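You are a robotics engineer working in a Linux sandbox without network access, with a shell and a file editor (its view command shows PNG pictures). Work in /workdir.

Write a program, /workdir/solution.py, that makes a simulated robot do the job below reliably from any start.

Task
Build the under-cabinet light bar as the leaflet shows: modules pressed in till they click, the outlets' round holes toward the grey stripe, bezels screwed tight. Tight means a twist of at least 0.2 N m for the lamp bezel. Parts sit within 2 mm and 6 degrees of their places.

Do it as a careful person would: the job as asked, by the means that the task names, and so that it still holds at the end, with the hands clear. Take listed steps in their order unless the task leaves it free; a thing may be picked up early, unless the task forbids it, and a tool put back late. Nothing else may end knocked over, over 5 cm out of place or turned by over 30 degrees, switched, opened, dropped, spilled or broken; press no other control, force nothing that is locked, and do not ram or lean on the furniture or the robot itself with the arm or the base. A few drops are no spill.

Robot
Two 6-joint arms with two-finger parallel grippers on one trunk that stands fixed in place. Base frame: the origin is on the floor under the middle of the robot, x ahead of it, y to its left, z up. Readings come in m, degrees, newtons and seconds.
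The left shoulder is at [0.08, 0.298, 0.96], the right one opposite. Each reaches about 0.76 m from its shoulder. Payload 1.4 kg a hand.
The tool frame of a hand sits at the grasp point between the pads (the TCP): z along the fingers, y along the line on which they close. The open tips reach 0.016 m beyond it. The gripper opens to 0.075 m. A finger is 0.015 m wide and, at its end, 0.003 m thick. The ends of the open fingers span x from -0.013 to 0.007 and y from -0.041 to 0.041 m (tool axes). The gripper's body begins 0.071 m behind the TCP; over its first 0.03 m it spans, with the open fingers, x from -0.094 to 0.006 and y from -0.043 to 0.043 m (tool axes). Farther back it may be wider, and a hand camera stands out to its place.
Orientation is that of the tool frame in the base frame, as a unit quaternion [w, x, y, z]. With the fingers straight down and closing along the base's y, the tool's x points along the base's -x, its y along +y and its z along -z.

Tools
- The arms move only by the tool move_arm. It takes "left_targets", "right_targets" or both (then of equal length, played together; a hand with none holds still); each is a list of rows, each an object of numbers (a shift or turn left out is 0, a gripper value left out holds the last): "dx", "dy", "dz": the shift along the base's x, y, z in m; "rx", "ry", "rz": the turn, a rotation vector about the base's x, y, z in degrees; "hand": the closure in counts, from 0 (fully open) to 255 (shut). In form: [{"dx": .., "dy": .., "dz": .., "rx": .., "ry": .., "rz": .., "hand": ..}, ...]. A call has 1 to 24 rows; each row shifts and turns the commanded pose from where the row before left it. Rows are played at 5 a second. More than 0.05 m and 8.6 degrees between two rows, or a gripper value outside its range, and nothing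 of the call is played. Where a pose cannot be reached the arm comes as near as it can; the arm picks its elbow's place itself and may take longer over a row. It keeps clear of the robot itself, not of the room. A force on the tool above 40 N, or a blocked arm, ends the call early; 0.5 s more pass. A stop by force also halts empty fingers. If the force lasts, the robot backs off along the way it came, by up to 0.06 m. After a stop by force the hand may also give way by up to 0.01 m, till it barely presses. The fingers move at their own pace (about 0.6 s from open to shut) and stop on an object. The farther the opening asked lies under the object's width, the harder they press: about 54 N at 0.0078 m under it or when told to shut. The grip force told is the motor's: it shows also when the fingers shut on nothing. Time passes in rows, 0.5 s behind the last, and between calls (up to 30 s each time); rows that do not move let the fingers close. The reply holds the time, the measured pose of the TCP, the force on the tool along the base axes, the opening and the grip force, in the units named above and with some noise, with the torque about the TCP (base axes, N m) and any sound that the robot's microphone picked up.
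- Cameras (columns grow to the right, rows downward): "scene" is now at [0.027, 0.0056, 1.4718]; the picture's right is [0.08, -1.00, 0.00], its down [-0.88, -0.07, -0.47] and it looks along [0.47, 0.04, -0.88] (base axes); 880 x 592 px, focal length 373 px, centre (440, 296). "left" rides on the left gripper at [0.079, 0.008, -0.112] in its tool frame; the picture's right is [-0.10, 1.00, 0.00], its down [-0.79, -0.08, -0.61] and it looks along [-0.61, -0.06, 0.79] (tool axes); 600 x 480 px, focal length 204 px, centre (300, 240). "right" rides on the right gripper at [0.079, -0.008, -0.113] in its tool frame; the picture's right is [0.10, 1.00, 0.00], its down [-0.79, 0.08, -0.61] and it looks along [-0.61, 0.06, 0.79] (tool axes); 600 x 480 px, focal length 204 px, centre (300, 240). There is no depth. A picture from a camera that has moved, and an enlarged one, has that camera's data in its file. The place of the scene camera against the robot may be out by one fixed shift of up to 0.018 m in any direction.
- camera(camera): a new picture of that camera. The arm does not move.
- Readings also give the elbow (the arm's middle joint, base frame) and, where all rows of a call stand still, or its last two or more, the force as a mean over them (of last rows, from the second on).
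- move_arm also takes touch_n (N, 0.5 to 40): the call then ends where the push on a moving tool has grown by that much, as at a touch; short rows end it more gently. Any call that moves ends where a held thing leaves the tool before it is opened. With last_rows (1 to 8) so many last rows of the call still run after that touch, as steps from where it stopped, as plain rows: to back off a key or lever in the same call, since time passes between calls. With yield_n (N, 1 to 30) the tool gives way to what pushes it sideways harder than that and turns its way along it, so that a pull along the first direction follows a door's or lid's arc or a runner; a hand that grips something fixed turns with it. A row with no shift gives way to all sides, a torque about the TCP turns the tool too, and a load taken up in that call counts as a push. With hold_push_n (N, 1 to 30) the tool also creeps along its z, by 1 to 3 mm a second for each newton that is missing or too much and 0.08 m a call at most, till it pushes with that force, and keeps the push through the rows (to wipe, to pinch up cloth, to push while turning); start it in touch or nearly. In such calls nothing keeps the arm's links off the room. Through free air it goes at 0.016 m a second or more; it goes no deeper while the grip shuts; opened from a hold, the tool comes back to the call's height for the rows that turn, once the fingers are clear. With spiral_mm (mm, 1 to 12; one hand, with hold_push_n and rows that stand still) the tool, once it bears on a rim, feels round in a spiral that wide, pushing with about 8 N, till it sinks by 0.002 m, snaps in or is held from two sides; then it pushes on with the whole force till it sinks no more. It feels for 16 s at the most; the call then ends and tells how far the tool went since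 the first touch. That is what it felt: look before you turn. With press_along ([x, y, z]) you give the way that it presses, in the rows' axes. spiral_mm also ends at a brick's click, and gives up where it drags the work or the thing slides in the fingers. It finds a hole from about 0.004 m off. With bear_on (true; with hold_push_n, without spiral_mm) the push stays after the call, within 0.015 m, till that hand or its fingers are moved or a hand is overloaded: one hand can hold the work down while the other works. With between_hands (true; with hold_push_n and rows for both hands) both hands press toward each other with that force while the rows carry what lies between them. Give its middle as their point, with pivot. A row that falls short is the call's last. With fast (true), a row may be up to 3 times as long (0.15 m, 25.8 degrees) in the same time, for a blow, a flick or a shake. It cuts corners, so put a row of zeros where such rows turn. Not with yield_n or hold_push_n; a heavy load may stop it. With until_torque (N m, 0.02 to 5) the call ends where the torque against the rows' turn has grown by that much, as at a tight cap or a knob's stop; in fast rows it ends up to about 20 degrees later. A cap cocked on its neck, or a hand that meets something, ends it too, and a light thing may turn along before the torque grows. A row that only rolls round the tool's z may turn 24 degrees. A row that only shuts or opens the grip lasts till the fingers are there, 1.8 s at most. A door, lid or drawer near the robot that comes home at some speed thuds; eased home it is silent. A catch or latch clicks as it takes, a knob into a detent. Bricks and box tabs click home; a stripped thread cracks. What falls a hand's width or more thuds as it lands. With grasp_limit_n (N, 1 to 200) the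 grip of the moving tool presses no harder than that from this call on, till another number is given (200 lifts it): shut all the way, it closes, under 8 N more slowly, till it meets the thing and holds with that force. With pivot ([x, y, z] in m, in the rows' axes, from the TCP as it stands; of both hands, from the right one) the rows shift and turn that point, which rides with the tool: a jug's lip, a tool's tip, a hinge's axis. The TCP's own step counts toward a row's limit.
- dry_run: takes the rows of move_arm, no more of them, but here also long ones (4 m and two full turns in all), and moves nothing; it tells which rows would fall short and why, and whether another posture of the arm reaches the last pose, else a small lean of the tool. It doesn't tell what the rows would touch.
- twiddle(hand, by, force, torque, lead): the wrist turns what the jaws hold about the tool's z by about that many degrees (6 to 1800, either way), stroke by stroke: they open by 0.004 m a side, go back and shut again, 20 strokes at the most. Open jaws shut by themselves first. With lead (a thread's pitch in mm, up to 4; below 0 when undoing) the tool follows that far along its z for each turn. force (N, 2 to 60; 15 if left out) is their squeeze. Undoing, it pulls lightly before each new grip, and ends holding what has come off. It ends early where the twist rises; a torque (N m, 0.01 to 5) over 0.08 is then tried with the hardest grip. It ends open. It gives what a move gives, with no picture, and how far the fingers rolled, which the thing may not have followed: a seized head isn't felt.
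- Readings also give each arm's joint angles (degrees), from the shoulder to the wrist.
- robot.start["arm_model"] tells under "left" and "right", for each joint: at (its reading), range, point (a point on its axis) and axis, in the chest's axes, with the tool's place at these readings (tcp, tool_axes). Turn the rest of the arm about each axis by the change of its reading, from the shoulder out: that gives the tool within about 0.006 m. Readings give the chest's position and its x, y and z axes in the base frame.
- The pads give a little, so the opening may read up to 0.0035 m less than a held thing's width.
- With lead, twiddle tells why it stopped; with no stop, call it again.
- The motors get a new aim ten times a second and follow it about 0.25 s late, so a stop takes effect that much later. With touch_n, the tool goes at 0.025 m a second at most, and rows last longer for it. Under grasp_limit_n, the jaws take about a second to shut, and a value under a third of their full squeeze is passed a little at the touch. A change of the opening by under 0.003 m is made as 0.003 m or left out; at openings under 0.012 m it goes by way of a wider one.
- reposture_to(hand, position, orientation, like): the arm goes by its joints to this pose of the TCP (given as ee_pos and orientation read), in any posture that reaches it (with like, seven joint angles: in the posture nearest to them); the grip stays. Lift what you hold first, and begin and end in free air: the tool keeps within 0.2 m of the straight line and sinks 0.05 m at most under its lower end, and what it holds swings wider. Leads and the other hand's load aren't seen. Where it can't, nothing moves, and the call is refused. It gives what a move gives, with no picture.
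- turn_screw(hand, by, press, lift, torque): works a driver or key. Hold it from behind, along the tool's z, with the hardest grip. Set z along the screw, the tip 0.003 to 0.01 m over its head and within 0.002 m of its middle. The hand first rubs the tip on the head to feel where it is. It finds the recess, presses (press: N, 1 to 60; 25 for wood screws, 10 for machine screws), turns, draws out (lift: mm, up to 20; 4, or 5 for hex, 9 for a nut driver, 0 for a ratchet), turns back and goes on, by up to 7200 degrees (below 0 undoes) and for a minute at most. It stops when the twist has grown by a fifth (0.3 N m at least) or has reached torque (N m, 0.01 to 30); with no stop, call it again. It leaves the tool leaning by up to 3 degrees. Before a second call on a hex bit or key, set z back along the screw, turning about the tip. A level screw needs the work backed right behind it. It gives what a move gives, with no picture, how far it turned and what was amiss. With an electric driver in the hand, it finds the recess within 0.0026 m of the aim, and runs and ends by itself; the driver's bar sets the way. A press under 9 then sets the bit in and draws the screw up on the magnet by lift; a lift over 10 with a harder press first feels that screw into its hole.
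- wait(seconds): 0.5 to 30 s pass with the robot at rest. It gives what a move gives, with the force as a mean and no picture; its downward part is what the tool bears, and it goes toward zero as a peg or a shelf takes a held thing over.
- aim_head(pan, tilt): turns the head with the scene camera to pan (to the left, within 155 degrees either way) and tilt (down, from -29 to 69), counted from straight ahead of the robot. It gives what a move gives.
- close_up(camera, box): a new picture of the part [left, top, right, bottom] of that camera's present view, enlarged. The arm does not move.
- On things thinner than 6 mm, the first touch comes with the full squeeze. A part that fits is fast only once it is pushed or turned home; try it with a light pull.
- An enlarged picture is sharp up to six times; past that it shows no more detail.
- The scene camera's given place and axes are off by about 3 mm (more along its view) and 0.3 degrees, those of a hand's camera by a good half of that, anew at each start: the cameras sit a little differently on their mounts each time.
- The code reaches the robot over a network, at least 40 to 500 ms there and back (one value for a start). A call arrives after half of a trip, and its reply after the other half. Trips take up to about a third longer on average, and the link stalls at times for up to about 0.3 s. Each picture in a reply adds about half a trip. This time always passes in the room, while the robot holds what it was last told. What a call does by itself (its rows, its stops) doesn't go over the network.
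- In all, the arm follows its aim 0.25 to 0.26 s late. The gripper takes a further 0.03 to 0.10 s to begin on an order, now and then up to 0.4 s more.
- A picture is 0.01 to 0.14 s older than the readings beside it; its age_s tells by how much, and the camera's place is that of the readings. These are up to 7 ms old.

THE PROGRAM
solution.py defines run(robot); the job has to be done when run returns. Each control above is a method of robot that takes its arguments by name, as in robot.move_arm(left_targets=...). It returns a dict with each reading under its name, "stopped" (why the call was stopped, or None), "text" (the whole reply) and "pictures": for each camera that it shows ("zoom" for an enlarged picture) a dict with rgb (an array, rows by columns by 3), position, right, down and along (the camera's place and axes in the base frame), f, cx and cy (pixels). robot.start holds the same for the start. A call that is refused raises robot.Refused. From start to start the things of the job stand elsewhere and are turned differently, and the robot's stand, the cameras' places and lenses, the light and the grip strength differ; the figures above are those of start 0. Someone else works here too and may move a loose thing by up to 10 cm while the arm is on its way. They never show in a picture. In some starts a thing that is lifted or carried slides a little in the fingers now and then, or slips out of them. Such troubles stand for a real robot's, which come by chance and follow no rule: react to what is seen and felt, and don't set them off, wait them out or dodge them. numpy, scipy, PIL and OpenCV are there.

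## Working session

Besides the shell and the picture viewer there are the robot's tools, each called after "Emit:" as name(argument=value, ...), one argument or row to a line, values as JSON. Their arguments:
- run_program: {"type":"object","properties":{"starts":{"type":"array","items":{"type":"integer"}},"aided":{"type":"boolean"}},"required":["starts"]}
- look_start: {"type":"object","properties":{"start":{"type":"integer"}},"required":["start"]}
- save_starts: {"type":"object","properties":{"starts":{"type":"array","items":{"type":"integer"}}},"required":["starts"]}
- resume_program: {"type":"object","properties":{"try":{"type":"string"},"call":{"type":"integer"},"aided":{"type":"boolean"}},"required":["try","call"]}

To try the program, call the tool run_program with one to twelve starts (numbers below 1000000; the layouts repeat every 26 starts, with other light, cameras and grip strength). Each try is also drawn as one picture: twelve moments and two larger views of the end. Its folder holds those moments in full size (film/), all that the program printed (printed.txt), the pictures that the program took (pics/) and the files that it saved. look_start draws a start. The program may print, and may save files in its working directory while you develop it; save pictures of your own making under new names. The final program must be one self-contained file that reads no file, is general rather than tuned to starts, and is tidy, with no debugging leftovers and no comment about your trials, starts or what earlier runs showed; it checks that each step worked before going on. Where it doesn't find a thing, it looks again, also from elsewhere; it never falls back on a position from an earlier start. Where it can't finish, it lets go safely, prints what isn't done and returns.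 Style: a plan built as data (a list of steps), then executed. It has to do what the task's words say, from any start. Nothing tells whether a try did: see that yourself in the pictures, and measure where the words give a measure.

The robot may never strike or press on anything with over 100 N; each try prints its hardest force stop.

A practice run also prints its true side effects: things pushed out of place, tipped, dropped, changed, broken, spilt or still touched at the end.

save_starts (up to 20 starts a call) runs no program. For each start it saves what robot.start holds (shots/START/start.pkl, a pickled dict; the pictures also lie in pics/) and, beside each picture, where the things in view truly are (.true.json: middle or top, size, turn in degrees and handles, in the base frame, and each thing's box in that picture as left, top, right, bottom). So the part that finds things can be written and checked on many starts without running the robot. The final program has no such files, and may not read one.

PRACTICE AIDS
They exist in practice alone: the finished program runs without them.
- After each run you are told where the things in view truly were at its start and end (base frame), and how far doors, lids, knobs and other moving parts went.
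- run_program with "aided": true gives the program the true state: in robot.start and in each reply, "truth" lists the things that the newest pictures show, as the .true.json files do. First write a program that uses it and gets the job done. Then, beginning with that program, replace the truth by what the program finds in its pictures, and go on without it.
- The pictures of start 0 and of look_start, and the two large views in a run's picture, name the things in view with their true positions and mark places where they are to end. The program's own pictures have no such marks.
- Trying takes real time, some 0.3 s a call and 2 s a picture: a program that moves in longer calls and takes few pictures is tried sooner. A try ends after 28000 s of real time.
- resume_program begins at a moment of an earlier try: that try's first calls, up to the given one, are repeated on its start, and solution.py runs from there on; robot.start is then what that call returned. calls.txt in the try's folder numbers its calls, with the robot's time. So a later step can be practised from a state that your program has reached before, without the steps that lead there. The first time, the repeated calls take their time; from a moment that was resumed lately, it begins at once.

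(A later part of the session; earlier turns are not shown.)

```bash
cd /workdir; cat src/g_planner.py
```

```text
# ---------------------------------------------------------------- choosing grasps

GRID = 2 * MM
GRID_CORNER, GRID_SIZE = np.array([-0.1, -0.8]), (520, 800)
PLATFORM_X, PLATFORM_Z, TABLE_SIDE = 0.17, 0.905, 0.33
TIP, PAD = np.array([7, 0, 15.5]) * MM, np.array([0.5, 0, 9]) * MM
PINCH_HEIGHT = {"lamp": 9, "reflector": 3.5, "lens": 4.5, "bezel": 22, "outlet": 24, "usb": 24, "switch": 24,
                "cover": 20, **{form: SHAPES[form].pinch / MM - 9 for form in FALLS}}
LOWEST_PINCH = {"lamp": 6, **dict.fromkeys(MODULES, 20.5)}
SHORTEST = {"cover": 27, **dict.fromkeys(MODULES, 11)}
OPENING = {"lamp": 54, "reflector": 54, "lens": 54, "bezel": 72, "outlet": 56, "usb": 56, "switch": 56, "cover": 36,
           **{form: min(72, np.ptp(SHAPES[form].corners[:, 1]) / MM + 20) for form in FALLS}}
ONE_WAY = ("cover", *FALLS)
SYMMETRY = {"lamp": 36, "reflector": 36, "lens": 36, "bezel": 36, "outlet": 1, "usb": 2, "switch": 2, "cover": 1}
TILTS = np.arange(-12, 61, 3.0)
LEAN, SWEEP_GAP, REACH_RESERVE = 7.0, 5 * MM, 5 * MM
NOWHERE, DETOUR = 1000.0, 7.0

# In mm over its seat, a part enters at height, comes to rest at floor and counts as in from inside on,
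# if it seems to be no farther aside than this. It is tipped about an edge at reach from its middle,
# and dipped in so far back.
Entry = collections.namedtuple("Entry", "height floor inside aside reach back")
ENTRIES = {"cover": Entry(24, 12, 17, 4, -20, 10), "lamp": Entry(5.8, 0, 5, 2.5, 19, 3.5),
           "reflector": Entry(4.1, 0, 2.4, 2.5, -9, 2.5), "lens": Entry(5, 0, 5.5, 3.5, 0, 0),
           "bezel": Entry(36, 6, 8.5, 2.5, 0, 0), **dict.fromkeys(MODULES, Entry(21.2, 0, 4.5, 6, 22, 5))}
Grasp = collections.namedtuple("Grasp", "cost side opening heading tilt bank short", defaults=[0, 0])


def finger_points(gap):
    half = gap / MM / 2
    outline = [(7.2, 15.5, 2.8), (1, 15.5, 2.8), (-6, 15.5, 2.8), (7.4, 8, 4.3), (-11, 8, 4.3), (7.5, -2, 6),
               (-19, -2, 6), (7.6, -12, 8), (-26, -12, 8), (8, -26, 14), (-36, -26, 14), (8, -42, 21), (-48, -42, 21),
               (8.5, -60, 29), (-60, -60, 29)]
    return np.array([(x, side * (half + y), z) for side in (-1, 1) for x, z, thick in outline
                     for y in (0, thick)]) * MM


def body_points(side):
    """The gripper's body, the camera and its boom in the tool frame."""
    view, up = np.array([-0.61, 0, 0.79]), np.array([0.79, 0, 0.61])
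    camera = np.array([79, 8 if side == "left" else -8, -112]) - 12 * view
    cube = [camera + a * view + b * up + (0, c, 0) for a, b, c in itertools.product((-13, 0, 13), repeat=3)]
    boom = np.linspace(camera + 6 * up, (0, 0, -150), 6)
    body = list(itertools.product((-94, -45, 9), (-48, -24, 0, 24, 48), (-71, -101)))
    return np.vstack([cube, boom, body]) * MM


class Room:
    """The height of everything on the table, to keep the hands off it."""

    def __init__(self, clutter, things, shunned, shifts):
        x, y = GRID_CORNER[:, None, None] + GRID * np.indices(GRID_SIZE)
        pixels = np.dstack([AREA_Y[1] - y, AREA_X[1] - x]).astype(np.float32) * MAP_SCALE
        self.top = cv2.remap(clutter, pixels, None, cv2.INTER_NEAREST, borderMode=cv2.BORDER_REPLICATE)
        self.top += np.float32(TABLE_Z)
        self.top[x < PLATFORM_X] = PLATFORM_Z
        hulls = [apply(pose, hull) for shape, pose in things for hull in shape.hulls]
        for hull in sorted(hulls, key=lambda corners: corners[:, 2].max()):
            outline = cv2.convexHull(np.rint(16 * (hull[:, 1::-1] - GRID_CORNER[::-1]) / GRID).astype(np.int32))
            cv2.fillConvexPoly(self.top, outline, float(hull[:, 2].max()), shift=4)
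        self.shunned, self.shifts, self._widened = shunned, shifts, {}

    def height(self, points, margin):
        """The greatest height within the margin (mm) round each point."""
        if margin not in self._widened:
            disc = cv2.getStructuringElement(cv2.MORPH_ELLIPSE, (2 * round(margin * MM / GRID) + 1,) * 2)
            self._widened[margin] = cv2.dilate(self.top, disc)
        cells = np.clip(np.rint((points[..., :2] - GRID_CORNER) / GRID).astype(int), 0, np.array(GRID_SIZE) - 1)
        return self._widened[margin][cells[..., 0], cells[..., 1]]

    def headroom(self, poses, points, margin):
        """For each tool pose, how far the lowest of its points stays above things."""
        world = points @ poses[:, :3, :3].transpose(0, 2, 1) + poses[:, None, :3, 3]
        return (world[..., 2] - self.height(world, margin)).min(1)

    def reach(self, side, poses):
        """Joint angles, and the spare reach in mm that the arm's errors leave."""
        q, spare = solve(side, poses[:, :3, :3], poses[:, :3, 3] - self.shifts[side])
        gain = stretch(q) @ self.shifts[side] / MM
        return q, spare / MM - np.max([-0.33 * gain, 0.5 * gain, gain - 3], 0)

    def reach_cost(self, side, poses):
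        q, spare = self.reach(side, poses)
        slack = np.minimum(q - JOINT_LOW, JOINT_HIGH - q)[:, [0, 1, 3, 4, 5]].min(1)
        return (NOWHERE * ((spare < 4.5) | (slack < 7)) + np.interp(spare, (4, 7, 10, 16, 26), (13, 6, 2.5, 0.8, 0))
                + np.clip(1 - slack / 25, 0, 1) * 2 + (q[:, 5] / 100) ** 2)

    def cost(self, side, poses, gap):
        """How awkward tool poses are: by reach, joint limits, nearness to things, and earlier trouble there."""
        cost = self.reach_cost(side, poses)
        within = cost < NOWHERE
        poses, fingers, body = poses[within], finger_points(gap), body_points(side)
        tight = self.headroom(poses, body, 6) / MM
        near = NOWHERE * ((tight < 2) | (self.headroom(poses, fingers, 0) < 1 * MM))
        near += np.clip(1 - tight / 15, 0, 1) * 4 + np.clip(1 - self.headroom(poses, body, 20) / 0.02, 0, 1) * 1.5
        for margin, price in ((2, 3), (4, 1), (8, 0.5)):
            near += price * (self.headroom(poses, fingers, margin) < 0)
        for pose in self.shunned:
            alike = np.einsum("nij,ij->n", poses[:, :3, :3], pose[:3, :3]) > 1 + 2 * math.cos(15 * DEG)
            near += 2 * (alike & (abs(poses[:, :3, 3] - pose[:3, 3]) < (0.03, 0.03, 0.08)).all(1))
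        cost[within] += near
        return cost

    def open_spots(self, bar, count):
        """Places before the housing with the most bare table round them."""
        room = ndimage.distance_transform_edt(self.top < TABLE_Z + 1 * MM) * GRID
        x, y = GRID_CORNER[:, None, None] + GRID * np.indices(GRID_SIZE)
        worth = np.minimum(room, 0.075) - 0.08 * np.hypot(x - 0.39, y)
        worth[(x < 0.29) | (x > bar[0, 3]) | (abs(y - bar[1, 3]) > 0.26) | (room < 0.036)] = -1
        spots = []
        while len(spots) < count and worth.max() > -1:
            best = np.unravel_index(worth.argmax(), worth.shape)
            spots.append((x[best], y[best], room[best]))
            worth[np.hypot(x - x[best], y - y[best]) < 0.035] = -1
        return spots


def tipped(pivot, toward, angle):
    """The motion that tips things about a point so that their side in that direction goes down."""
    rotation = rot(np.cross((0, 0, 1), toward) * angle * DEG)
    return frame(pivot - rotation @ pivot, rotation)


def hardship_of(room, form, pose):
    """The cost of a part's easiest square grasp, if the arms should reach a little less far than they seem to."""
    room, grasps = copy.copy(room), pose @ square_grasps(form)[1]
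    room.shifts = {side: shift - (REACH_RESERVE, 0, 0) for side, shift in room.shifts.items()}
    return min(room.cost(side, grasps, (OPENING[form] - 4) * MM).min() for side in SIDES)


def width_of(form, heading):
    """A part's width between fingers whose heading is given in the part's axes."""
    return np.ptp(SHAPES[form].corners[:, int(abs(wrap(heading, 180)) < 45 or form in ONE_WAY)]) - 1.4 * MM * ("bezel" in form)


def skew_of(form, heading):
    """By how much the fingers are turned against a part's faces."""
    return 0 * heading if form in ROUND else wrap(heading, 180 if form in ONE_WAY else 90)


def is_square(form, grasp):
    return not (grasp.bank or grasp.short or skew_of(form, grasp.heading))


def grasp_pose(form, heading, tilt, bank=0.0, short=0.0):
    """The tool's pose in a part's axes; short is how many mm nearer than usual the fingers pinch."""
    rotation, back = attitude(heading, tilt, bank), turn(2, heading)[:, 0] * -MM
    if form in FALLS:
        return frame((0, 0, SHAPES[form].pinch) + short * back - rotation @ PAD, rotation)
    height = PINCH_HEIGHT[form]
    if form == "bezel":
        height = min(height + 0.35 * max(0, tilt - 35), 33.5 - abs(bank) / 2)
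    if form == "lens":
        height = np.interp(tilt, (42, 48), (height, 3.5))
    short += np.interp(tilt, (0, 45), (7, 0))
    return frame((0, 0, height * MM) + short * back - rotation @ TIP, rotation)


@functools.lru_cache(None)
def square_grasps(form):
    """Headings, tilts and tool poses of the grasps that leave a part as it stands."""
    step = 10 if form in ROUND else 180 if form in ONE_WAY else 90
    tilts = np.arange(-48, 61, 2.0) if form in FALLS else TILTS
    angles = np.array(list(itertools.product(np.arange(0.0, 360, step), tilts)))
    return angles, np.array([grasp_pose(form, *pair) for pair in angles])


@functools.lru_cache(None)
def skewed_grasps(form):
    """Grasps that reach farther but twist or tilt the part, with what that costs."""
    steepest = {"cover": 35, "reflector": 10, "lens": 10}.get(form, 15)
    shorts = np.unique(np.linspace(0, SHORTEST.get(form, 0), 4))
    reaches = [*itertools.product(np.arange(18, 43, 3), [0]), *itertools.product(np.arange(45, 67, 1.5), shorts)]
    angles = np.array([(heading, tilt, bank, short) for heading in np.arange(0, 360, 7.5) for tilt, short in reaches
                       for bank in np.linspace(-steepest, steepest, 7) if abs(skew_of(form, heading)) < 55])
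    poses = np.array([grasp_pose(form, *four) for four in angles])
    fingers = finger_points(OPENING[form] * MM if form in ROUND else OPEN)
    fingers = np.vstack([fingers, (fingers[:-2] + fingers[2:])[fingers[:-2, 1] * fingers[2:, 1] > 0] / 2])
    up = np.array([turn(2, heading) @ turn(0, bank)[:, 2] for heading, _, bank, _ in angles])
    points = fingers @ poses[:, :3, :3].transpose(0, 2, 1) + poses[:, None, :3, 3]
    depth = np.max([SHAPES[form].depth(points + back * MM * up[:, None]).max(1) for back in (0, 8, 16, 24)], 0)
    twist, tilt = (35, 14) if form == "cover" else (22, 7)
    price = 1 + (skew_of(form, angles[:, 0]) / twist) ** 2 + (angles[:, 2] / tilt) ** 2
    price += 6 * (angles[:, 3] / SHORTEST.get(form, 1)) ** 2
    free = depth < -3 * MM
    return angles[free], poses[free], (price + np.clip(depth / MM + 6, 0, None))[free]


class Step(collections.namedtuple("Step", "name kind seat place secure base", defaults=[None])):
    """A part's kind and seat, the ways to place and to secure it, and the step whose loose part it covers."""

    def costs(self, room, side, bar, poses):
        """How awkward it is to fit the part with the tool at these poses in the part's axes."""
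        seat = raised(bar @ self.seat, 13 * MM if self.kind == "cover" else 0)
        gap = 42 * MM if self.kind in MODULES else width_of(self.kind, 0) + 6 * MM
        entry = ENTRIES[self.kind]
        rim, hover = (raised(bar @ self.seat, (entry.height + up) * MM) for up in (0, 10))
        hover = tipped(hover[:3, 3], outward(side, seat), LEAN * np.sign(entry.reach)) @ hover
        ways = rim @ poses, hover @ poses
        cost = np.max([room.cost(side, seat @ poses, gap), *(room.reach_cost(side, way) for way in ways)], 0)
        spare = np.min([room.reach(side, way)[1] for way in ways], 0)
        cost += np.interp(spare, (12, 20, 32, 45), (3, 1.5, 0.5, 0))
        tilt = np.arccos(-poses[:, 2, 2].clip(-1, 1)) / DEG
        return cost + ((tilt - 12) / 18) ** 2 + NOWHERE * (tilt > 46)


class Sweep:
    """The errand of drawing a far round part nearer with the overhanging face of an end cover."""
    kind = "cover"

    def __init__(self, room, bar, part, hardship):
        self.room, self.part, self.aside, self.hardship = room, part, (part.pose - bar)[1, 3], hardship
        self.ways = {side: list(self.free_ways(side)) for side in SIDES}

    def free_ways(self, side):
        """Prices, the cover's first poses and its shifts, for the ways that lessen the hardship of taking the part."""
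        part, corners, now = self.part, SHAPES[self.part.form].corners, self.hardship(self.part.pose)
        behind = (corners[:, 0] + corners[:, 2]).max() + SWEEP_GAP
        level = max(4 * MM, height_of(part.form) - 12 * MM)
        for sign, angle in itertools.product((-1, 1), range(20, 76, 5)):
            axes = turn(2, heading_of(outward(side, part.pose)) + sign * angle)
            push, rotation = sign * axes[:, 1], axes @ turn(0, -sign * 45)
            edge = part.pose[:3, 3] - (behind - level) * push + (0, 0, level)
            start = frame(edge - rotation @ (29, sign * 7.75, 0) * MM, rotation)
            for length in np.arange(0, 61, 10) * MM:
                shift, gain = length * push, (length - SWEEP_GAP) * math.sin(angle * DEG) / MM
                room = min(self.room.headroom(shifted(pose, shift)[None], points, 5)[0]
                           for pose, points in ((part.pose, corners), (start, SHAPES[self.kind].samples[:, :3])))
                if room < -1 * MM or abs(self.aside + shift[1]) > max(TABLE_SIDE, abs(self.aside)):
                    break
                if gain > 8 and (then := min(20, self.hardship(shifted(part.pose, shift - SWEEP_GAP * push)))) < now - 3:
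                    yield from ((then / 2 + abs(gain - 30) / 6, pose, shift) for pose in (start, start @ HALF_TURN))

    def way_costs(self, side, poses):
        """For each way, how awkward it is with the tool at these poses in the cover's axes."""
        costs = [price + np.max([self.room.cost(side, shifted(start, share * shift) @ poses, width_of(self.kind, 0))
                                 for share in (0, 0.5, 1)], 0) for price, start, shift in self.ways[side]]
        return np.reshape(costs, (-1, len(poses)))

    def costs(self, room, side, bar, poses):
        return self.way_costs(side, poses).min(0, initial=NOWHERE)


def turn_costs(room, side, form, bar, poses):
    """Places to set a fallen part down turned, with their costs for each tool pose in the part's axes."""
    shape, tipping = SHAPES[form], frame(rotation=turn(1, -FALLS[form].angle))
    corners = apply(tipping, shape.corners)
    landing = shifted(tipping, -np.r_[apply(tipping, shape.middle)[:2], corners[:, 2].min()])
    places = np.array([upright(x, y, TABLE_Z, yaw) @ landing
                       for x, y, _ in room.open_spots(bar, 8) for yaw in range(0, 360, 15)]).reshape(-1, 4, 4)
    costs = np.full((len(places), len(poses)), NOWHERE)
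    for k in np.flatnonzero((landing @ poses)[:, 2, 2] < -0.4):
        costs[:, k] = room.cost(side, places @ poses[k], OPENING[form] * MM)
    for margin, price in ((6, NOWHERE), (20, 2)):
        costs += price * (room.headroom(places, shape.corners, margin) < -1 * MM)[:, None]
    return costs, places


def onward_costs(room, step, form, bar):
    """For each arm and square grasp, the cost of turning a fallen part, or of fitting an upright one."""
    _, poses = square_grasps(form)
    if form in FALLS:
        return {side: turn_costs(room, side, form, bar, poses)[0].min(0, initial=NOWHERE) for side in SIDES}
    folds = SYMMETRY[form]
    return {side: np.tile(step.costs(room, side, bar, poses).reshape(folds, -1).min(0), folds) for side in SIDES}


def detour_cost(form, onward):
    """From what cost on it is better to set a part down and take it anew than to go on with it."""
    return 3 * DETOUR if form in FALLS else np.clip(min(map(np.min, onward.values())) + 4, DETOUR, 3 * DETOUR)


def choose_grasp(room, form, pose, onward):
    """The best grasp of a part; onward gives what would follow each square grasp, if not a detour."""
    angles, poses = square_grasps(form)
    openings = [(OPENING[form] * MM, 0), ((OPENING[form] - 7) * MM, 2.5)]
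    found, easiest, detour = [], NOWHERE, detour_cost(form, onward)
    for side, (opening, narrow) in itertools.product(SIDES, openings):
        cost = room.cost(side, pose @ poses, opening) + narrow
        easiest = min(easiest, cost.min())
        cost += np.minimum(onward[side], detour + (angles[:, 1] / 30) ** 2)
        found.append(Grasp(cost.min(), side, opening, *angles[cost.argmin()]))
    if easiest > 4:
        angles, poses, price = skewed_grasps(form)
        for side, (opening, narrow) in itertools.product(SIDES, openings if form in ROUND else [(OPEN, 0)]):
            cost = room.cost(side, pose @ poses, opening) + narrow + price + detour + (angles[:, 1] / 30) ** 2
            found.append(Grasp(cost.min(), side, opening, *angles[cost.argmin()]))
    return min(found)


def choose_spot(room, bar, side, form, held, onward, lean):
    """Where and how turned to set a held part down, so that it can be taken up and fitted.

    The part may lean by so many degrees, to let the fingers point down more steeply.
    """
    _, poses = square_grasps(form)
    usable = {arm: onward[arm] < NOWHERE for arm in SIDES}
    corners, tipping = SHAPES[form].corners, tipped(np.zeros(3), unit(held[2, :3] * (1, 1, 0) + 1e-9), lean)
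    landing = raised(tipping, max(0, -apply(tipping, corners)[:, 2].min()))
    tool = landing @ inverse(held)
    tool = raised(tool, max(0, 1.5 * MM - apply(tool, finger_points(OPENING[form] * MM))[:, 2].min()))
    best = (3 * NOWHERE, None)
    for x, y, free in room.open_spots(bar, 14):
        places = np.array([upright(x, y, TABLE_Z, yaw) for yaw in range(0, 360, 10)])
        cost = room.cost(side, places @ tool, OPENING[form] * MM)
        cost += np.clip((0.065 if form == "cover" else 0.05) - free, 0, 1) * 150
        cost += 2 * NOWHERE * (room.headroom(places, corners, 6) < -1 * MM)
        again = None
        for k in np.argsort(cost):
            if cost[k] >= best[0]:
                break
            if again is None or form not in ROUND:
                again = min((room.cost(arm, places[k] @ poses[usable[arm]], OPENING[form] * MM)
                             + onward[arm][usable[arm]]).min(initial=40) for arm in SIDES)
            if cost[k] + again < best[0]:
                best = (cost[k] + again, places[k] @ landing)
    return best


def any_spot(room, bar, side, form, held):
    """A pose in which the held part or the fingers touch the table, however the part may then lie."""
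    x, y, _ = (room.open_spots(bar, 1) or [(0.35, bar[1, 3], 0)])[0]
    tool = frame(rotation=attitude(heading_of(outward(side, upright(x, y, 0))), 15))
    lowest = apply(tool, np.vstack([apply(held, SHAPES[form].corners), TIP]))[:, 2].min()
    return shifted(tool @ held, (x, y, TABLE_Z - lowest))


def choose_stroke(room, side, kind, place, opening):
    """Headings, clockwise, and the tilt for the longest easy stroke round a part."""
    headings = heading_of(outward(side, place)) - yaw_of(place) + np.arange(90, -91, -6)
    options = []
    for tilt in np.arange(0, 43, 3):
        poses = np.array([place @ grasp_pose(kind, heading, tilt) for heading in headings])
        costs = room.cost(side, poses, opening)
        for count in range(5, 19):
            worst = np.lib.stride_tricks.sliding_window_view(costs, count).max(1)
            first = worst.argmin()
            options.append((worst[first] + 70 / count + (tilt / 25) ** 2, tilt, first, count))
    _, tilt, first, count = min(options)
    return headings[first:first + count], tilt
```

```bash
cd /workdir; cat src/h_bench.py
```

```text
# ---------------------------------------------------------------- keeping track of the table

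CALIBRATION_VIEWS = [(0.45, 0.16, 0.88, -10, 15), (0.56, 0.16, 0.88, -20, 38), (0.50, 0.18, 0.87, 40, 15),
                     (0.47, 0.20, 0.87, -85, 20), (0.36, 0.17, 0.87, -30, 25), (0.46, 0.16, 0.86, -20, 0)]
HIGH_VIEWS = [(0.42, 0.2, 0.9, -15, 0), (0.52, 0.2, 0.95, -15, 18), (0.3, 0.12, 0.92, -75, 10)]
HEAD_AIMS = [(0, 56), (10, 50), (-10, 62)]
TILES = list(itertools.product([(0.5, 0.84), (0.18, 0.53)], [(0.15, 0.58), (-0.2, 0.2), (-0.58, -0.15)]))
NUDGED = (1.5, 1.5, 0.3)
FOUND, CLEAR, HOUSING_FOUND = 0.42, 0.62, 0.56
CLEARANCE, UNSEEN = 28 * MM, 25 * MM


def mirrored(side, x, y, z, heading, tilt):
    """A tool pose that is given for the left arm, for either arm."""
    sign = 1 if side == "left" else -1
    return frame((x, y * sign, z), attitude(heading * sign, tilt))


class Bench:
    """Knows what lies where, and moves the hands about above it."""

    def __init__(self, robot):
        self.robot, self.tracker = robot, Tracker()
        self.arms = {side: Arm(robot, self.tracker, side) for side in SIDES}
        self.arm, self.calibrated = self.arms[SIDES[0]], False
        self.needed, self.parts, self.missed = collections.Counter(), [], collections.deque(maxlen=5)
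        self.clutter, self.leaflet, self.mishaps = None, None, []

    def things(self, without=None):
        loose = [(SHAPES[part.form], part.pose) for part in self.parts if part is not without]
        return [(self.tracker.built, self.tracker.bar()), (LEAFLET, self.leaflet), *loose]

    def room(self, without=None, more=()):
        shifts = {side: self.tracker.state[SHIFT_STATE[side]] * MM for side in SIDES}
        return Room(self.clutter, [*self.things(without), *more], self.mishaps, shifts)

    def calibrate(self):
        """Finds the housing and uses it to learn the arms' and cameras' errors."""
        tracker, arms = self.tracker, list(self.arms.values())
        move_both(*arms, *(arm.sweep(PARK_JOINTS[arm.side]) for arm in arms))
        for pan, tilt in HEAD_AIMS:
            self.robot.aim_head(pan=pan, tilt=tilt)
            picture = self.head_picture()
            tracker.place_bar(find_bar(overhead([picture], picture.read), BAR), (30, 30, 5))
            if tracker.fit([picture], "bar", 6) >= 0.5:
                break
        else:
            raise Trouble("the housing isn't to be seen")
        fitted = collections.Counter()
        for view in CALIBRATION_VIEWS:
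            move_both(*arms, *(arm.sweep(arm.wanted(mirrored(arm.side, *view))) for arm in arms))
            for arm in arms:
                span, rolls = [(40, np.arange(-8, 9, 2)), (25, np.arange(-6, 7, 2)), (20, (0,)), (10, (0,))][
                    min(3, fitted[arm.side])]
                fitted[arm.side] += tracker.fit([arm.picture()], "bar", span, rolls, least=0.6) >= 0.6
        move_both(*arms, *(arm.sweep(PARK_JOINTS[arm.side]) for arm in arms))
        log("calibrated", dict(fitted), tracker.state[BAR_STATE], tracker.state[SCENE_STATE])  #D
        if min(fitted[side] for side in SIDES) < 3:
            tracker.reset()
            raise Trouble("the hand cameras don't make out the housing")
        self.calibrated = True

    def head_picture(self):
        return Picture("scene", self.robot.camera(camera="scene")["pictures"]["scene"])

    def head_view(self):
        """The table as the head sees it, in detail. The housing's place is brought up to date."""
        tracker, whole = self.tracker, self.head_picture()
        pictures, eye = [whole], tracker.camera(whole)
        for xs, ys in TILES:
            corners = whole.project(apply(inverse(eye), list(itertools.product(xs, ys, (TABLE_Z, BAR_Z)))))
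            low, high = (np.clip(corner, 0, whole.size).round() for corner in (corners.min(0), corners.max(0)))
            pictures.append(Picture("scene", enlarge(self.robot, "scene", low, high)))
        view, fresh = overhead(pictures, eye), tracker.twin()
        fresh.place_bar(find_bar(view, tracker.built, round(yaw_of(tracker.bar()))), (8, 8, 1.5))
        tracker.loosen(BAR_STATE, (3, 3, 0.7))
        shares = fresh.fit(pictures, "bar", 14), tracker.fit(pictures, "bar", 14)
        log("head: bar %.2f %.2f" % shares, fresh.state[BAR_STATE], tracker.state[BAR_STATE])  #D
        if shares[0] > shares[1] + 0.03:
            tracker.state, tracker.cov = fresh.state, fresh.cov
        if tracker.built is BAR:
            tracker.state[BAR_STATE][2] = yaw_by_stripe(view, tracker.bar())
        return view

    def hand_views(self):
        """Stretches of the table as the hand cameras see them from high up."""
        for view, side in itertools.product(HIGH_VIEWS, SIDES):
            arm = self.call_up(side)
            self.travel(arm, mirrored(side, *view))
            whole = arm.picture()
            self.tracker.fit([whole], "bar", 14, least=0.7)
            boxes = [(whole.size * (left, 0), whole.size * (left + 0.5, 0.5)) for left in (0.05, 0.45)]
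            yield overhead([Picture(side, enlarge(self.robot, side, *box)) for box in boxes], self.tracker.camera(whole))

    def misses(self, part):
        """How often such a part was sought in vain at this place."""
        return sum(other.kind == part.kind and other.near(part, 12 * MM) for other in self.missed)

    def lacking(self):
        return self.needed - collections.Counter(part.kind for part in self.parts if self.misses(part) < 2)

    def note_parts(self, found):
        """Adds the new ones among the parts found, as far as they are needed."""
        known = self.parts + [part for part in found if not any(part.near(other, 28 * MM) for other in self.parts)]
        known.sort(key=lambda part: (self.misses(part), not part.checked))
        self.parts = [part for kind, count in self.needed.items()
                      for part in [other for other in known if other.kind == kind][:count]]
        log("survey", len(found), *["%s(%d,%d)%s" % (p.form, *p.pose[:2, 3] * 1000, "" if p.sure else "?" if p.checked else "!") for p in self.parts])  #D

    def note_strays(self, view):
        """Seeks what is still lacking as having fallen, near where the last trouble was."""
        self.parts = [part for part in self.parts if self.misses(part) < 2]
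        for kind in self.lacking():
            strays = find_strays(view, kind, self.things(), (self.mishaps or [self.tracker.bar()])[-1][:2, 3])
            self.note_parts([part for part in strays if self.misses(part) < 2][:1])

    def survey(self):
        """Looks for all parts that are still to be fitted: with the head, and if need be with the hands."""
        for arm in self.arms.values():
            self.park(arm)
        self.tracker.forget()
        view = self.head_view()
        bar = self.tracker.bar()
        found = find_parts(view, bar)
        for part in found:
            part.checked = self.clutter is None or any(old.checked and old.near(part, 12 * MM) for old in self.parts)
        self.parts, self.leaflet = [part for part in self.parts if not part.standing], find_leaflet(view, bar)
        self.note_parts(found)
        self.note_strays(view)
        self.clutter = find_clutter(view, bar, found + self.parts)
        keep(view.rgb, "survey")  #D
        views = self.hand_views()
        while self.lacking() and (view := next(views, None)):
            keep(view.rgb, "survey")  #D
            self.note_parts(find_parts(view, self.tracker.bar()))
            self.note_strays(view)

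    def travel(self, arm, goal):
        """Goes up as far as is needed to clear things, across, and straight down to the goal."""
        tracker, room, start = self.tracker, self.room(), arm.pose()
        if norm((goal - start)[:2, 3]) > 60 * MM:
            room.top = room.top.clip(TABLE_Z + UNSEEN)
        points, loaded = [finger_points(arm.gap), body_points(arm.side)], tracker.holder == arm.side
        if loaded:
            points += [apply(tracker.part(), hull) for hull in tracker.shape.hulls]
        for level in np.arange(min(start[2, 3], goal[2, 3], 0.96), 0.97, 0.012):
            ends = raised(start, max(0, level - start[2, 3])), raised(goal, max(8 * MM, level - goal[2, 3]))
            way = np.array([tracker.tool(arm.side, q, 0) for q in np.linspace(*map(arm.wanted, ends), 60)])
            if room.headroom(way, np.vstack(points), 12).min() > CLEARANCE:
                break
        if level > start[2, 3] + 2 * MM:
            arm.go(ends[0], 15 * MM, rest=2)
        arm.follow(arm.sweep(arm.wanted(ends[1]), arm.wanted(ends[0]), pace=0.5 if loaded else 0.8), rest=2)
        arm.follow(arm.line(goal, ends[1], 10 * MM))

    def park(self, arm):
        if abs(arm.q - PARK_JOINTS[arm.side]).max() > 8:
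            self.travel(arm, self.tracker.tool(arm.side, PARK_JOINTS[arm.side], 0))

    def call_up(self, side):
        """One arm, with the other one out of its way."""
        self.park(self.arms[SIDES[side == SIDES[0]]])
        self.arm = self.arms[side]
        return self.arm

    def find_housing(self, pictures, spot):
        """Fits the housing near its known place; a fit that is far off at a spot in view must be clearly better."""
        tracker, far = self.tracker, self.tracker.twin()
        share = tracker.fit(pictures, "bar", 8, least=HOUSING_FOUND)
        if tracker.holder and 0.05 < share < 0.78:
            far.loosen(BAR_STATE, (4, 4, 1))
            other = far.fit(pictures, "bar", 22, (-4, -2, 0, 2, 4), HOUSING_FOUND, max(0.65, share + 0.06))
            jump = norm(apply(far.seen(pictures[0], "bar") @ inverse(tracker.seen(pictures[0], "bar")), spot) - spot)
            log("  far %.2f %.2f jump %.1f" % (share, other, jump * 1000))  #D
            if other > share + np.interp(jump / MM, (0, 10), (0.01, 0.06)):
                tracker.state, tracker.cov, share = far.state, far.cov, other
        return share

    def look(self, arm, span, wide=False, rolls=(0,)):
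        """Fits the followed part, and in a wide look the housing too.

        Returns the enlarged picture and the shares of the part's and the housing's edges that were found.
        """
        tracker, corners = self.tracker, self.tracker.shape.corners
        pictures = [arm.picture()] if wide else []
        middle = apply(tracker.seen(arm.view(), "part"), corners.mean(0))
        pictures.append(arm.picture(middle, 0.05 if wide else np.ptp(corners, axis=0).max() / 2 + (10 + span) * MM))
        housing = self.find_housing(pictures, middle) if wide else 0.0
        share = tracker.fit(pictures[-1:], "part", span, rolls, least=FOUND)
        shown(tracker, pictures, share, housing, wide)  #D
        return pictures[-1], share, housing

    def viewpoints(self, place, axis=None):
        """Arms and poses that show a place from several sides; an axis is one to look along."""
        room, options = self.room(), []
        for side, back in itertools.product(SIDES, (-0.08, -0.04, 0.0, 0.05, 0.1, 0.15, 0.2)):
            away, mount = outward(side, place), self.tracker.mounts[side]
            angles = np.array(list(itertools.product(heading_of(away) + np.arange(-90, 91, 15), (-10, 5, 20, 35, 50))))
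            poses = np.array([frame(place[:3, 3] - back * away + (0, 0, 0.09), attitude(*pair)) for pair in angles])
            eyes, seen = poses @ mount, (np.linalg.inv(poses) @ place)[:, :3, 3]
            rays = unit(place[:3, 3] - eyes[:, :3, 3])
            sights = place[:3, 3] - np.arange(0.06, 0.18, 0.01)[:, None, None] * rays
            costs = room.cost(side, poses, OPEN) + 20 * abs(back) - (0 if axis is None else 8 * abs(rays @ axis))
            costs += 6 * hand_shape(OPEN).hides(seen, mount[:3, 3], 6 * MM) + 3 * (abs(angles[:, 1] - 20) > 20)
            costs += 8 * (room.height(sights, 4) > sights[..., 2]).any(0)
            costs += NOWHERE * ((rays * eyes[:, :3, 2]).sum(1) < 0.77)
            options += [(cost, side, pose, ray) for cost, pose, ray in zip(costs, poses, rays) if cost < 20]
        options.sort(key=lambda option: option[0])
        while options:
            _, side, pose, ray = options[0]
            yield side, pose
            options = [option for option in options if option[3] @ ray < 0.9]
```

```bash
cd /workdir; cat src/i_handler.py
```

```text
# ---------------------------------------------------------------- taking up and setting down

GRIP = {"cover": 40, "reflector": 25, "lens": 25, "bezel": 25}
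FULL_GRIP = 200


def squeezed(form, held):
    """Where a part ends up in the tool frame once the pads have squared and centred it."""
    closing = held[1, :3] * (1, 1, 0)
    if form not in ROUND:
        closing[0 if form in ONE_WAY else abs(closing[:2]).argmin()] = 0
    swing = np.cross(held[:3, :3] @ unit(closing), (0, 1, 0))
    rotation = rot(unit(swing) * math.asin(min(1.0, norm(swing)))) @ held[:3, :3]
    pinch = np.array([0, 0, PINCH_HEIGHT[form] + 4]) * MM
    return frame(apply(held, pinch) * (1, 0, 1) - rotation @ pinch, rotation)


def likeliest_form(tracker, picture, part):
    """The form and pose that account for the most edges; what was thought so far counts a little more."""
    view, options = overhead([picture], tracker.camera(picture)), []
    blockers = [(tracker.built, inverse(view.read) @ tracker.bar(), 1 * MM)]
    for _, guess in [(0, part), *match_forms(view, part.kind, *part.middle[:2], 24, blockers)]:
        probe = tracker.twin()
        probe.follow(WHOLE.get(guess.form, SHAPES[guess.form]), guess.pose, (3, 3, 0.3, 1, 1, 4))
        share = probe.fit([picture], "part", 6, least=0.3)
        merit = (share - 1 / 3) * probe.edges(picture, "part")[:, 7].sum()
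        log("  examine", guess.form, rel(guess.pose)[[0, 1, 5]], "%.2f %.2f %.1f" % (_, share, merit))  #D
        options.append((merit * (1.1 if guess.form == part.form else 1) + 5 * (guess is part), guess.form, probe.part()))
    return max(options, key=lambda option: option[0])[1:]


class Handler(Bench):
    """Takes parts up and sets them down."""

    def __init__(self, robot):
        super().__init__(robot)
        self.held, self.held_gap, self.sweeps_left = None, 0.0, 6

    def sight(self, arm, part):
        """Finds a loose part exactly. Tells whether it lies as was thought."""
        rolls = (0,) if part.form in ROUND else (-6, -3, 0, 3, 6)
        picture, share, _ = self.look(arm, 14, wide=True, rolls=rolls)
        if share < FOUND:
            self.missed.append(part)
            if part.standing:
                part.checked = False
            else:
                self.parts.remove(part)
            raise Trouble(f"the {part.kind} isn't where it was")
        pose = self.tracker.part()
        sense = facing(part.form, picture, self.tracker.seen(picture, "part"))
        log("  sighted", part.form, rel(inverse(part.pose) @ pose), "facing %.2f" % sense)  #D
        moved, part.pose = norm(pose[:3, 3] - part.pose[:3, 3]), pose
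        return part.weigh(sense) and part.sure and moved < 10 * MM

    def watch(self, part):
        unrest = (0.1, 0, 0) if part.standing else (1, 1.5, 1.5) if part.form in FALLS else (3, 4, 4)
        self.tracker.follow(SHAPES[part.form], part.pose, (6, 6, *unrest, 0 if part.form in ROUND else 5))

    def examine(self, arm, part):
        """Tries all the ways in which a part can lie. It is checked once that bears out what was thought."""
        tracker = self.tracker
        tracker.forget()
        tracker.fit([arm.picture()], "bar", 8, least=0.7)
        picture = arm.picture(apply(inverse(tracker.camera(arm.view())), part.middle), 0.07)
        stash(self, part, picture)  #D
        form, pose = likeliest_form(tracker, picture, part)
        part.checked, part.belief = form == part.form, 0.0
        part.form, part.pose = form, upright(*pose[:2, 3], TABLE_Z, yaw_of(pose))

    def inspect(self, part):
        """Looks at a part from close by till it is clear how it lies and which way it faces.

        If that stays in doubt, the likeliest way is taken; taking it up and fitting it then put that to the test.
        """
        axis = part.pose[:3, 1] if part.form == "cover" else None
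        for side, pose in itertools.islice(self.viewpoints(part.pose, axis), 5):
            arm = self.call_up(side)
            arm.spread(OPEN)
            self.travel(arm, pose)
            if not part.checked:
                self.examine(arm, part)
            self.watch(part)
            self.sight(arm, part)
            if part.sure:
                return
        log("  GUESSED", part.form)  #D
        part.checked, part.belief = True, 0.6

    def take(self, part, grasp):
        """Takes up a part. Returns the arm, or nothing if the part turned out to lie otherwise."""
        arm, tracker, form = self.call_up(grasp.side), self.tracker, part.form
        hold = grasp_pose(form, grasp.heading, grasp.tilt, grasp.bank, grasp.short)
        away = turn(2, grasp.heading) @ turn(0, grasp.bank)[:, 2]
        top = height_of(form) - PINCH_HEIGHT[form] * MM
        square = is_square(form, grasp)

        def tool(up):
            return tracker.part() @ shifted(hold, up * away)

        self.watch(part)
        arm.spread(grasp.opening)
        self.travel(arm, tool(top + 22 * MM))
        if not self.sight(arm, part):
            return None
        self.settle(arm, tool(top + 6 * MM), (4, 2.5, 5))
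        arm.go(tool(0), 5 * MM)
        self.look(arm, 3)
        self.settle(arm, tool(0), (1.8 if grasp.tilt > 44 else 3, 3.5, 3.5 if form in FALLS else 1.7))
        if not square:
            arm.shut(6)
        arm.shut(GRIP.get(part.kind, FULL_GRIP))
        log("  shut", "%.1f" % (arm.gap * 1000))  #D
        if not -4.5 * MM < arm.gap - width_of(form, grasp.heading) < 2 * MM:
            part.checked = False
            raise Trouble(f"the fingers didn't get hold of the {part.kind}")
        spread = (1.5, 1.5, 1.5, 1.5, 1.5, 1.5) if square else (6, 4, 4, 4, 8, 4)
        tracker.follow(SHAPES[form], squeezed(form, inverse(arm.pose()) @ tracker.part()), spread, arm.side)
        self.parts.remove(part)
        self.held, self.held_gap = part, arm.gap
        arm.rise(25 * MM)
        self.check_hold(arm, 4 if square else 12)
        return arm

    def settle(self, arm, pose, within):
        """Comes down on a pose till the tool is so near (mm): along the heading, the closing line and upward."""
        axes = np.array([np.cross(pose[:3, 1], (0, 0, 1)), pose[:3, 1], (0, 0, 1)])
        for tries in range(7):
            miss = axes @ (arm.pose() - pose)[:3, 3] / MM
            log("  settle", miss)  #D
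            if (abs(miss) < np.array(within) * (1 + 0.2 * max(0, tries - 1))).all():
                return
            if miss[2] < -0.7 * within[2]:
                arm.go(raised(pose, 8 * MM), 6 * MM, rest=1)
            arm.go(pose, 6 * MM)
        raise Trouble(f"the {arm.side} hand doesn't come to rest where it should")

    def find_held(self, arm, span=4):
        """Finds how the part lies in the fingers now, and tells whether that worked."""
        if self.look(arm, span)[1] >= 0.55:
            return True
        self.tracker.loosen(PART_STATE, (5, 5, 5, 6, 6, 6))
        return self.look(arm, 14, rolls=(-10, 0, 10))[1] >= FOUND

    def check_hold(self, arm, span=4):
        if arm.gap < self.held_gap - 5 * MM or not self.find_held(arm, span):
            raise Trouble(f"the {self.held.kind} isn't in the fingers as it should be")

    def tool_for(self, pose):
        """The tool's pose that gives the held part this one."""
        return pose @ inverse(self.tracker.part())

    def probe(self, arm, built):
        """A twin of the tracker, to look past the held part at another one."""
        tracker, probe = self.tracker, self.tracker.twin()
        probe.built = built.joined(tracker.shape, inverse(tracker.bar()) @ arm.pose() @ tracker.part())
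        return probe

    def release(self, arm, by=9 * MM):
        """Lets go; the tracker goes on following the part."""
        tracker = self.tracker
        arm.relax()
        pose = arm.pose() @ tracker.part()
        arm.spread(min(OPEN, arm.gap + by))
        tracker.follow(tracker.shape, pose, (1.5, 1.5, 1.5, 2, 2, 2))
        self.held = None

    def set_down(self, arm, place):
        part, tracker = self.held, self.tracker
        self.travel(arm, self.tool_for(raised(place, 16 * MM)))
        tracker.loosen(PART_STATE, np.ones(6))
        self.find_held(arm)
        arm.go(self.tool_for(raised(place, 3 * MM)), 4 * MM, rest=1)
        arm.bear([(self.tool_for(place), force * DOWN) for force in (1, 2, 3)], tracker.part()[:3, 3], rest=2)
        self.release(arm, OPENING[part.form] * MM - arm.gap)
        pose = tracker.part()
        log("  set down", rel(inverse(place) @ pose))  #D
        part.checked &= lean_of(place) < 5
        if lean_of(place) > 45 and part.form in FALLS:
            then = FALLS[part.form].then
            part.form, pose = then, pose @ SHAPES[part.form].rest @ inverse(SHAPES[then].rest)
        part.pose = upright(*pose[:2, 3], TABLE_Z, yaw_of(pose))
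        self.parts.append(part)
        arm.rise(TABLE_Z + height_of(part.form) + 31 * MM - arm.pose()[2, 3])

    def put_by(self, arm, step):
        """Sets the held part down where it can be taken up well; a fallen one turned, if this hold allows it."""
        room, bar, form, held = self.room(), self.tracker.bar(), self.held.form, self.tracker.part()
        if form in FALLS:
            costs, places = turn_costs(room, arm.side, form, bar, inverse(held)[None])
            log("  turn cost %.1f" % costs.min(initial=NOWHERE))  #D
            if costs.min(initial=NOWHERE) < NOWHERE:
                return self.set_down(arm, places[costs.argmin()])
        onward = onward_costs(room, step, form, bar)
        for lean in (0, 6, 12, 20):
            cost, place = choose_spot(room, bar, arm.side, form, held, onward, lean)
            if lean: log("  LEAN", lean, cost)  #D
            if cost < NOWHERE:
                return self.set_down(arm, place)
        log("  ANY SPOT")  #D
        return self.set_down(arm, any_spot(room, bar, arm.side, form, held))

    def choose(self, step):
        """The part that suits a step best, and the grasp for it."""
        bar, options = self.tracker.bar(), []
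        for part in self.parts:
            if part.kind == step.kind:
                room = self.room(without=part)
                grasp = choose_grasp(room, part.form, part.pose, onward_costs(room, step, part.form, bar))
                options.append((grasp.cost - 6 * part.pose[1, 3], part, grasp))
        if not options:
            raise Trouble(f"no {step.kind} was found")
        _, part, grasp = min(options, key=lambda option: option[0])
        log("choose", part.form, rel(part.pose)[[0, 1, 5]], grasp.side, np.array([grasp.cost, grasp.opening * 1000, *grasp[3:]]))  #D
        return part, grasp

    def go_for(self, part, grasp):
        """Does what comes next to get a part into a hand. Returns the arm once it holds the part."""
        if not part.sure:
            return self.inspect(part)
        if grasp.cost >= NOWHERE:
            raise Trouble(f"the {part.kind} is out of reach")
        return self.take(part, grasp)

    def hemmed_in(self):
        """The parts that could later be reached only close over loosely stacked ones, with grasps for now."""
        bar, anyhow = self.tracker.bar(), dict.fromkeys(SIDES, 0)
        for part in self.parts:
            if part.pose[0, 3] > bar[0, 3] and part.form in (*LOOSE, "bezel"):
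                now, later = (choose_grasp(room, part.form, part.pose, anyhow)
                              for room in (self.room(part), self.room(part, [(STACKS, bar)])))
                if now.cost >= NOWHERE or later.cost > now.cost + 2.5:
                    log("gather", part.kind, rel(part.pose)[:2], now.cost, later.cost)  #D
                    yield part, now

    def gather(self, steps):
        """Brings the hemmed-in parts before the housing."""
        for _ in range(12):
            part, grasp = next(self.hemmed_in(), (None, None))
            if part is None:
                return
            if arm := self.go_for(part, grasp):
                self.put_by(arm, next(step for step in reversed(steps) if step.kind == part.kind))

    def fetch(self, step):
        """Gets a part into a hand as a step or errand needs it. Returns the arm and the best of the part's like turns."""
        for _ in range(16):
            part, grasp = self.choose(step)
            arm = self.go_for(part, grasp)
            if arm is None:
                continue
            if part.form in FALLS:
                self.put_by(arm, step)
                continue
            room, bar, folds = self.room(), self.tracker.bar(), SYMMETRY[step.kind]
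            turns = np.array([upright(0, 0, 0, 360 * k / folds) for k in range(folds)])
            costs = step.costs(room, arm.side, bar, turns @ inverse(self.tracker.part()))
            allowed = detour_cost(step.kind, onward_costs(room, step, step.kind, bar))
            allowed += (grasp.tilt / 30) ** 2 + 1 + 3 * part.set_downs
            log("  mount cost %.1f of %.1f" % (costs.min(), allowed), "held", rel(inverse(grasp_pose(step.kind, grasp.heading - skew_of(step.kind, grasp.heading), grasp.tilt)) @ inverse(self.tracker.part())))  #D
            deep = apply(inverse(self.tracker.part()), TIP)[2] < LOWEST_PINCH.get(step.kind, 0) * MM
            if costs.min() < allowed and is_square(step.kind, grasp) and not deep:
                return arm, turns[costs.argmin()]
            self.put_by(arm, step)
            part.set_downs += 1
        raise Trouble(f"no good hold on the {step.kind} was found")

    def sweeps(self, built):
        """Errands for the round parts that will hardly be within reach once the housing has this shape."""
        bar = self.tracker.bar()
        for part in self.parts:
            if part.pose[0, 3] > bar[0, 3] and part.form in ROUND:
                hardship = functools.partial(hardship_of, self.room(part, [(built, bar)]), part.form)
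                if hardship(part.pose) > 10:
                    sweep = Sweep(self.room(part), bar, part, hardship)
                    log("far", part.kind, rel(part.pose)[:2], hardship(part.pose), [len(w) for w in sweep.ways.values()])  #D
                    if min(map(np.min, onward_costs(sweep.room, sweep, sweep.kind, bar).values())) < 25:
                        yield sweep

    def sweep(self, arm, sweep):
        """Lowers the held cover behind a far part, and draws that nearer."""
        tracker, part = self.tracker, sweep.part
        _, start, shift = sweep.ways[arm.side][sweep.way_costs(arm.side, inverse(tracker.part())[None]).argmin()]
        log("  sweep", rel(start), shift * 1000)  #D
        self.travel(arm, self.tool_for(raised(start, 25 * MM)))
        tracker.loosen(PART_STATE, np.ones(6))
        self.check_hold(arm)
        probe = self.probe(arm, tracker.built)
        probe.follow(SHAPES[part.form], part.pose, (6, 6, 0.1, 0, 0, 0))
        picture = arm.picture(apply(probe.seen(arm.view(), "part"), (0, 0, 0)), 0.05)
        share = probe.fit([picture], "part", 14, least=FOUND)
        shown(probe, [picture], share, 0, False)  #D
        if share < FOUND:
            raise Trouble(f"the far {part.kind} isn't where it was")
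        start = shifted(start, (probe.part() - part.pose)[:3, 3] * (1, 1, 0))
        log("  swept from", (probe.part() - part.pose)[:3, 3] * 1000)  #D
        arm.go(self.tool_for(start), 5 * MM)
        self.settle(arm, self.tool_for(start), (3, 3, 2))
        for _ in range(2):
            arm.go(self.tool_for(shifted(start, shift)), 3 * MM)
        log("  swept to", rel(inverse(shifted(start, shift)) @ arm.pose() @ tracker.part()), arm.reply[arm.side + "_ft_force"])  #D
        part.pose = shifted(part.pose, shift - SWEEP_GAP * unit(shift))
        arm.rise(30 * MM)
        self.check_hold(arm, 12)

    def draw_in(self, step, built):
        """Uses a step's cover, before it is fitted, to draw in the parts that lie too far out."""
        while self.sweeps_left and (sweep := next(self.sweeps(built), None)):
            self.sweeps_left -= 1
            arm, _ = self.fetch(sweep)
            self.sweep(arm, sweep)
            self.put_by(arm, step)
            self.survey()
```

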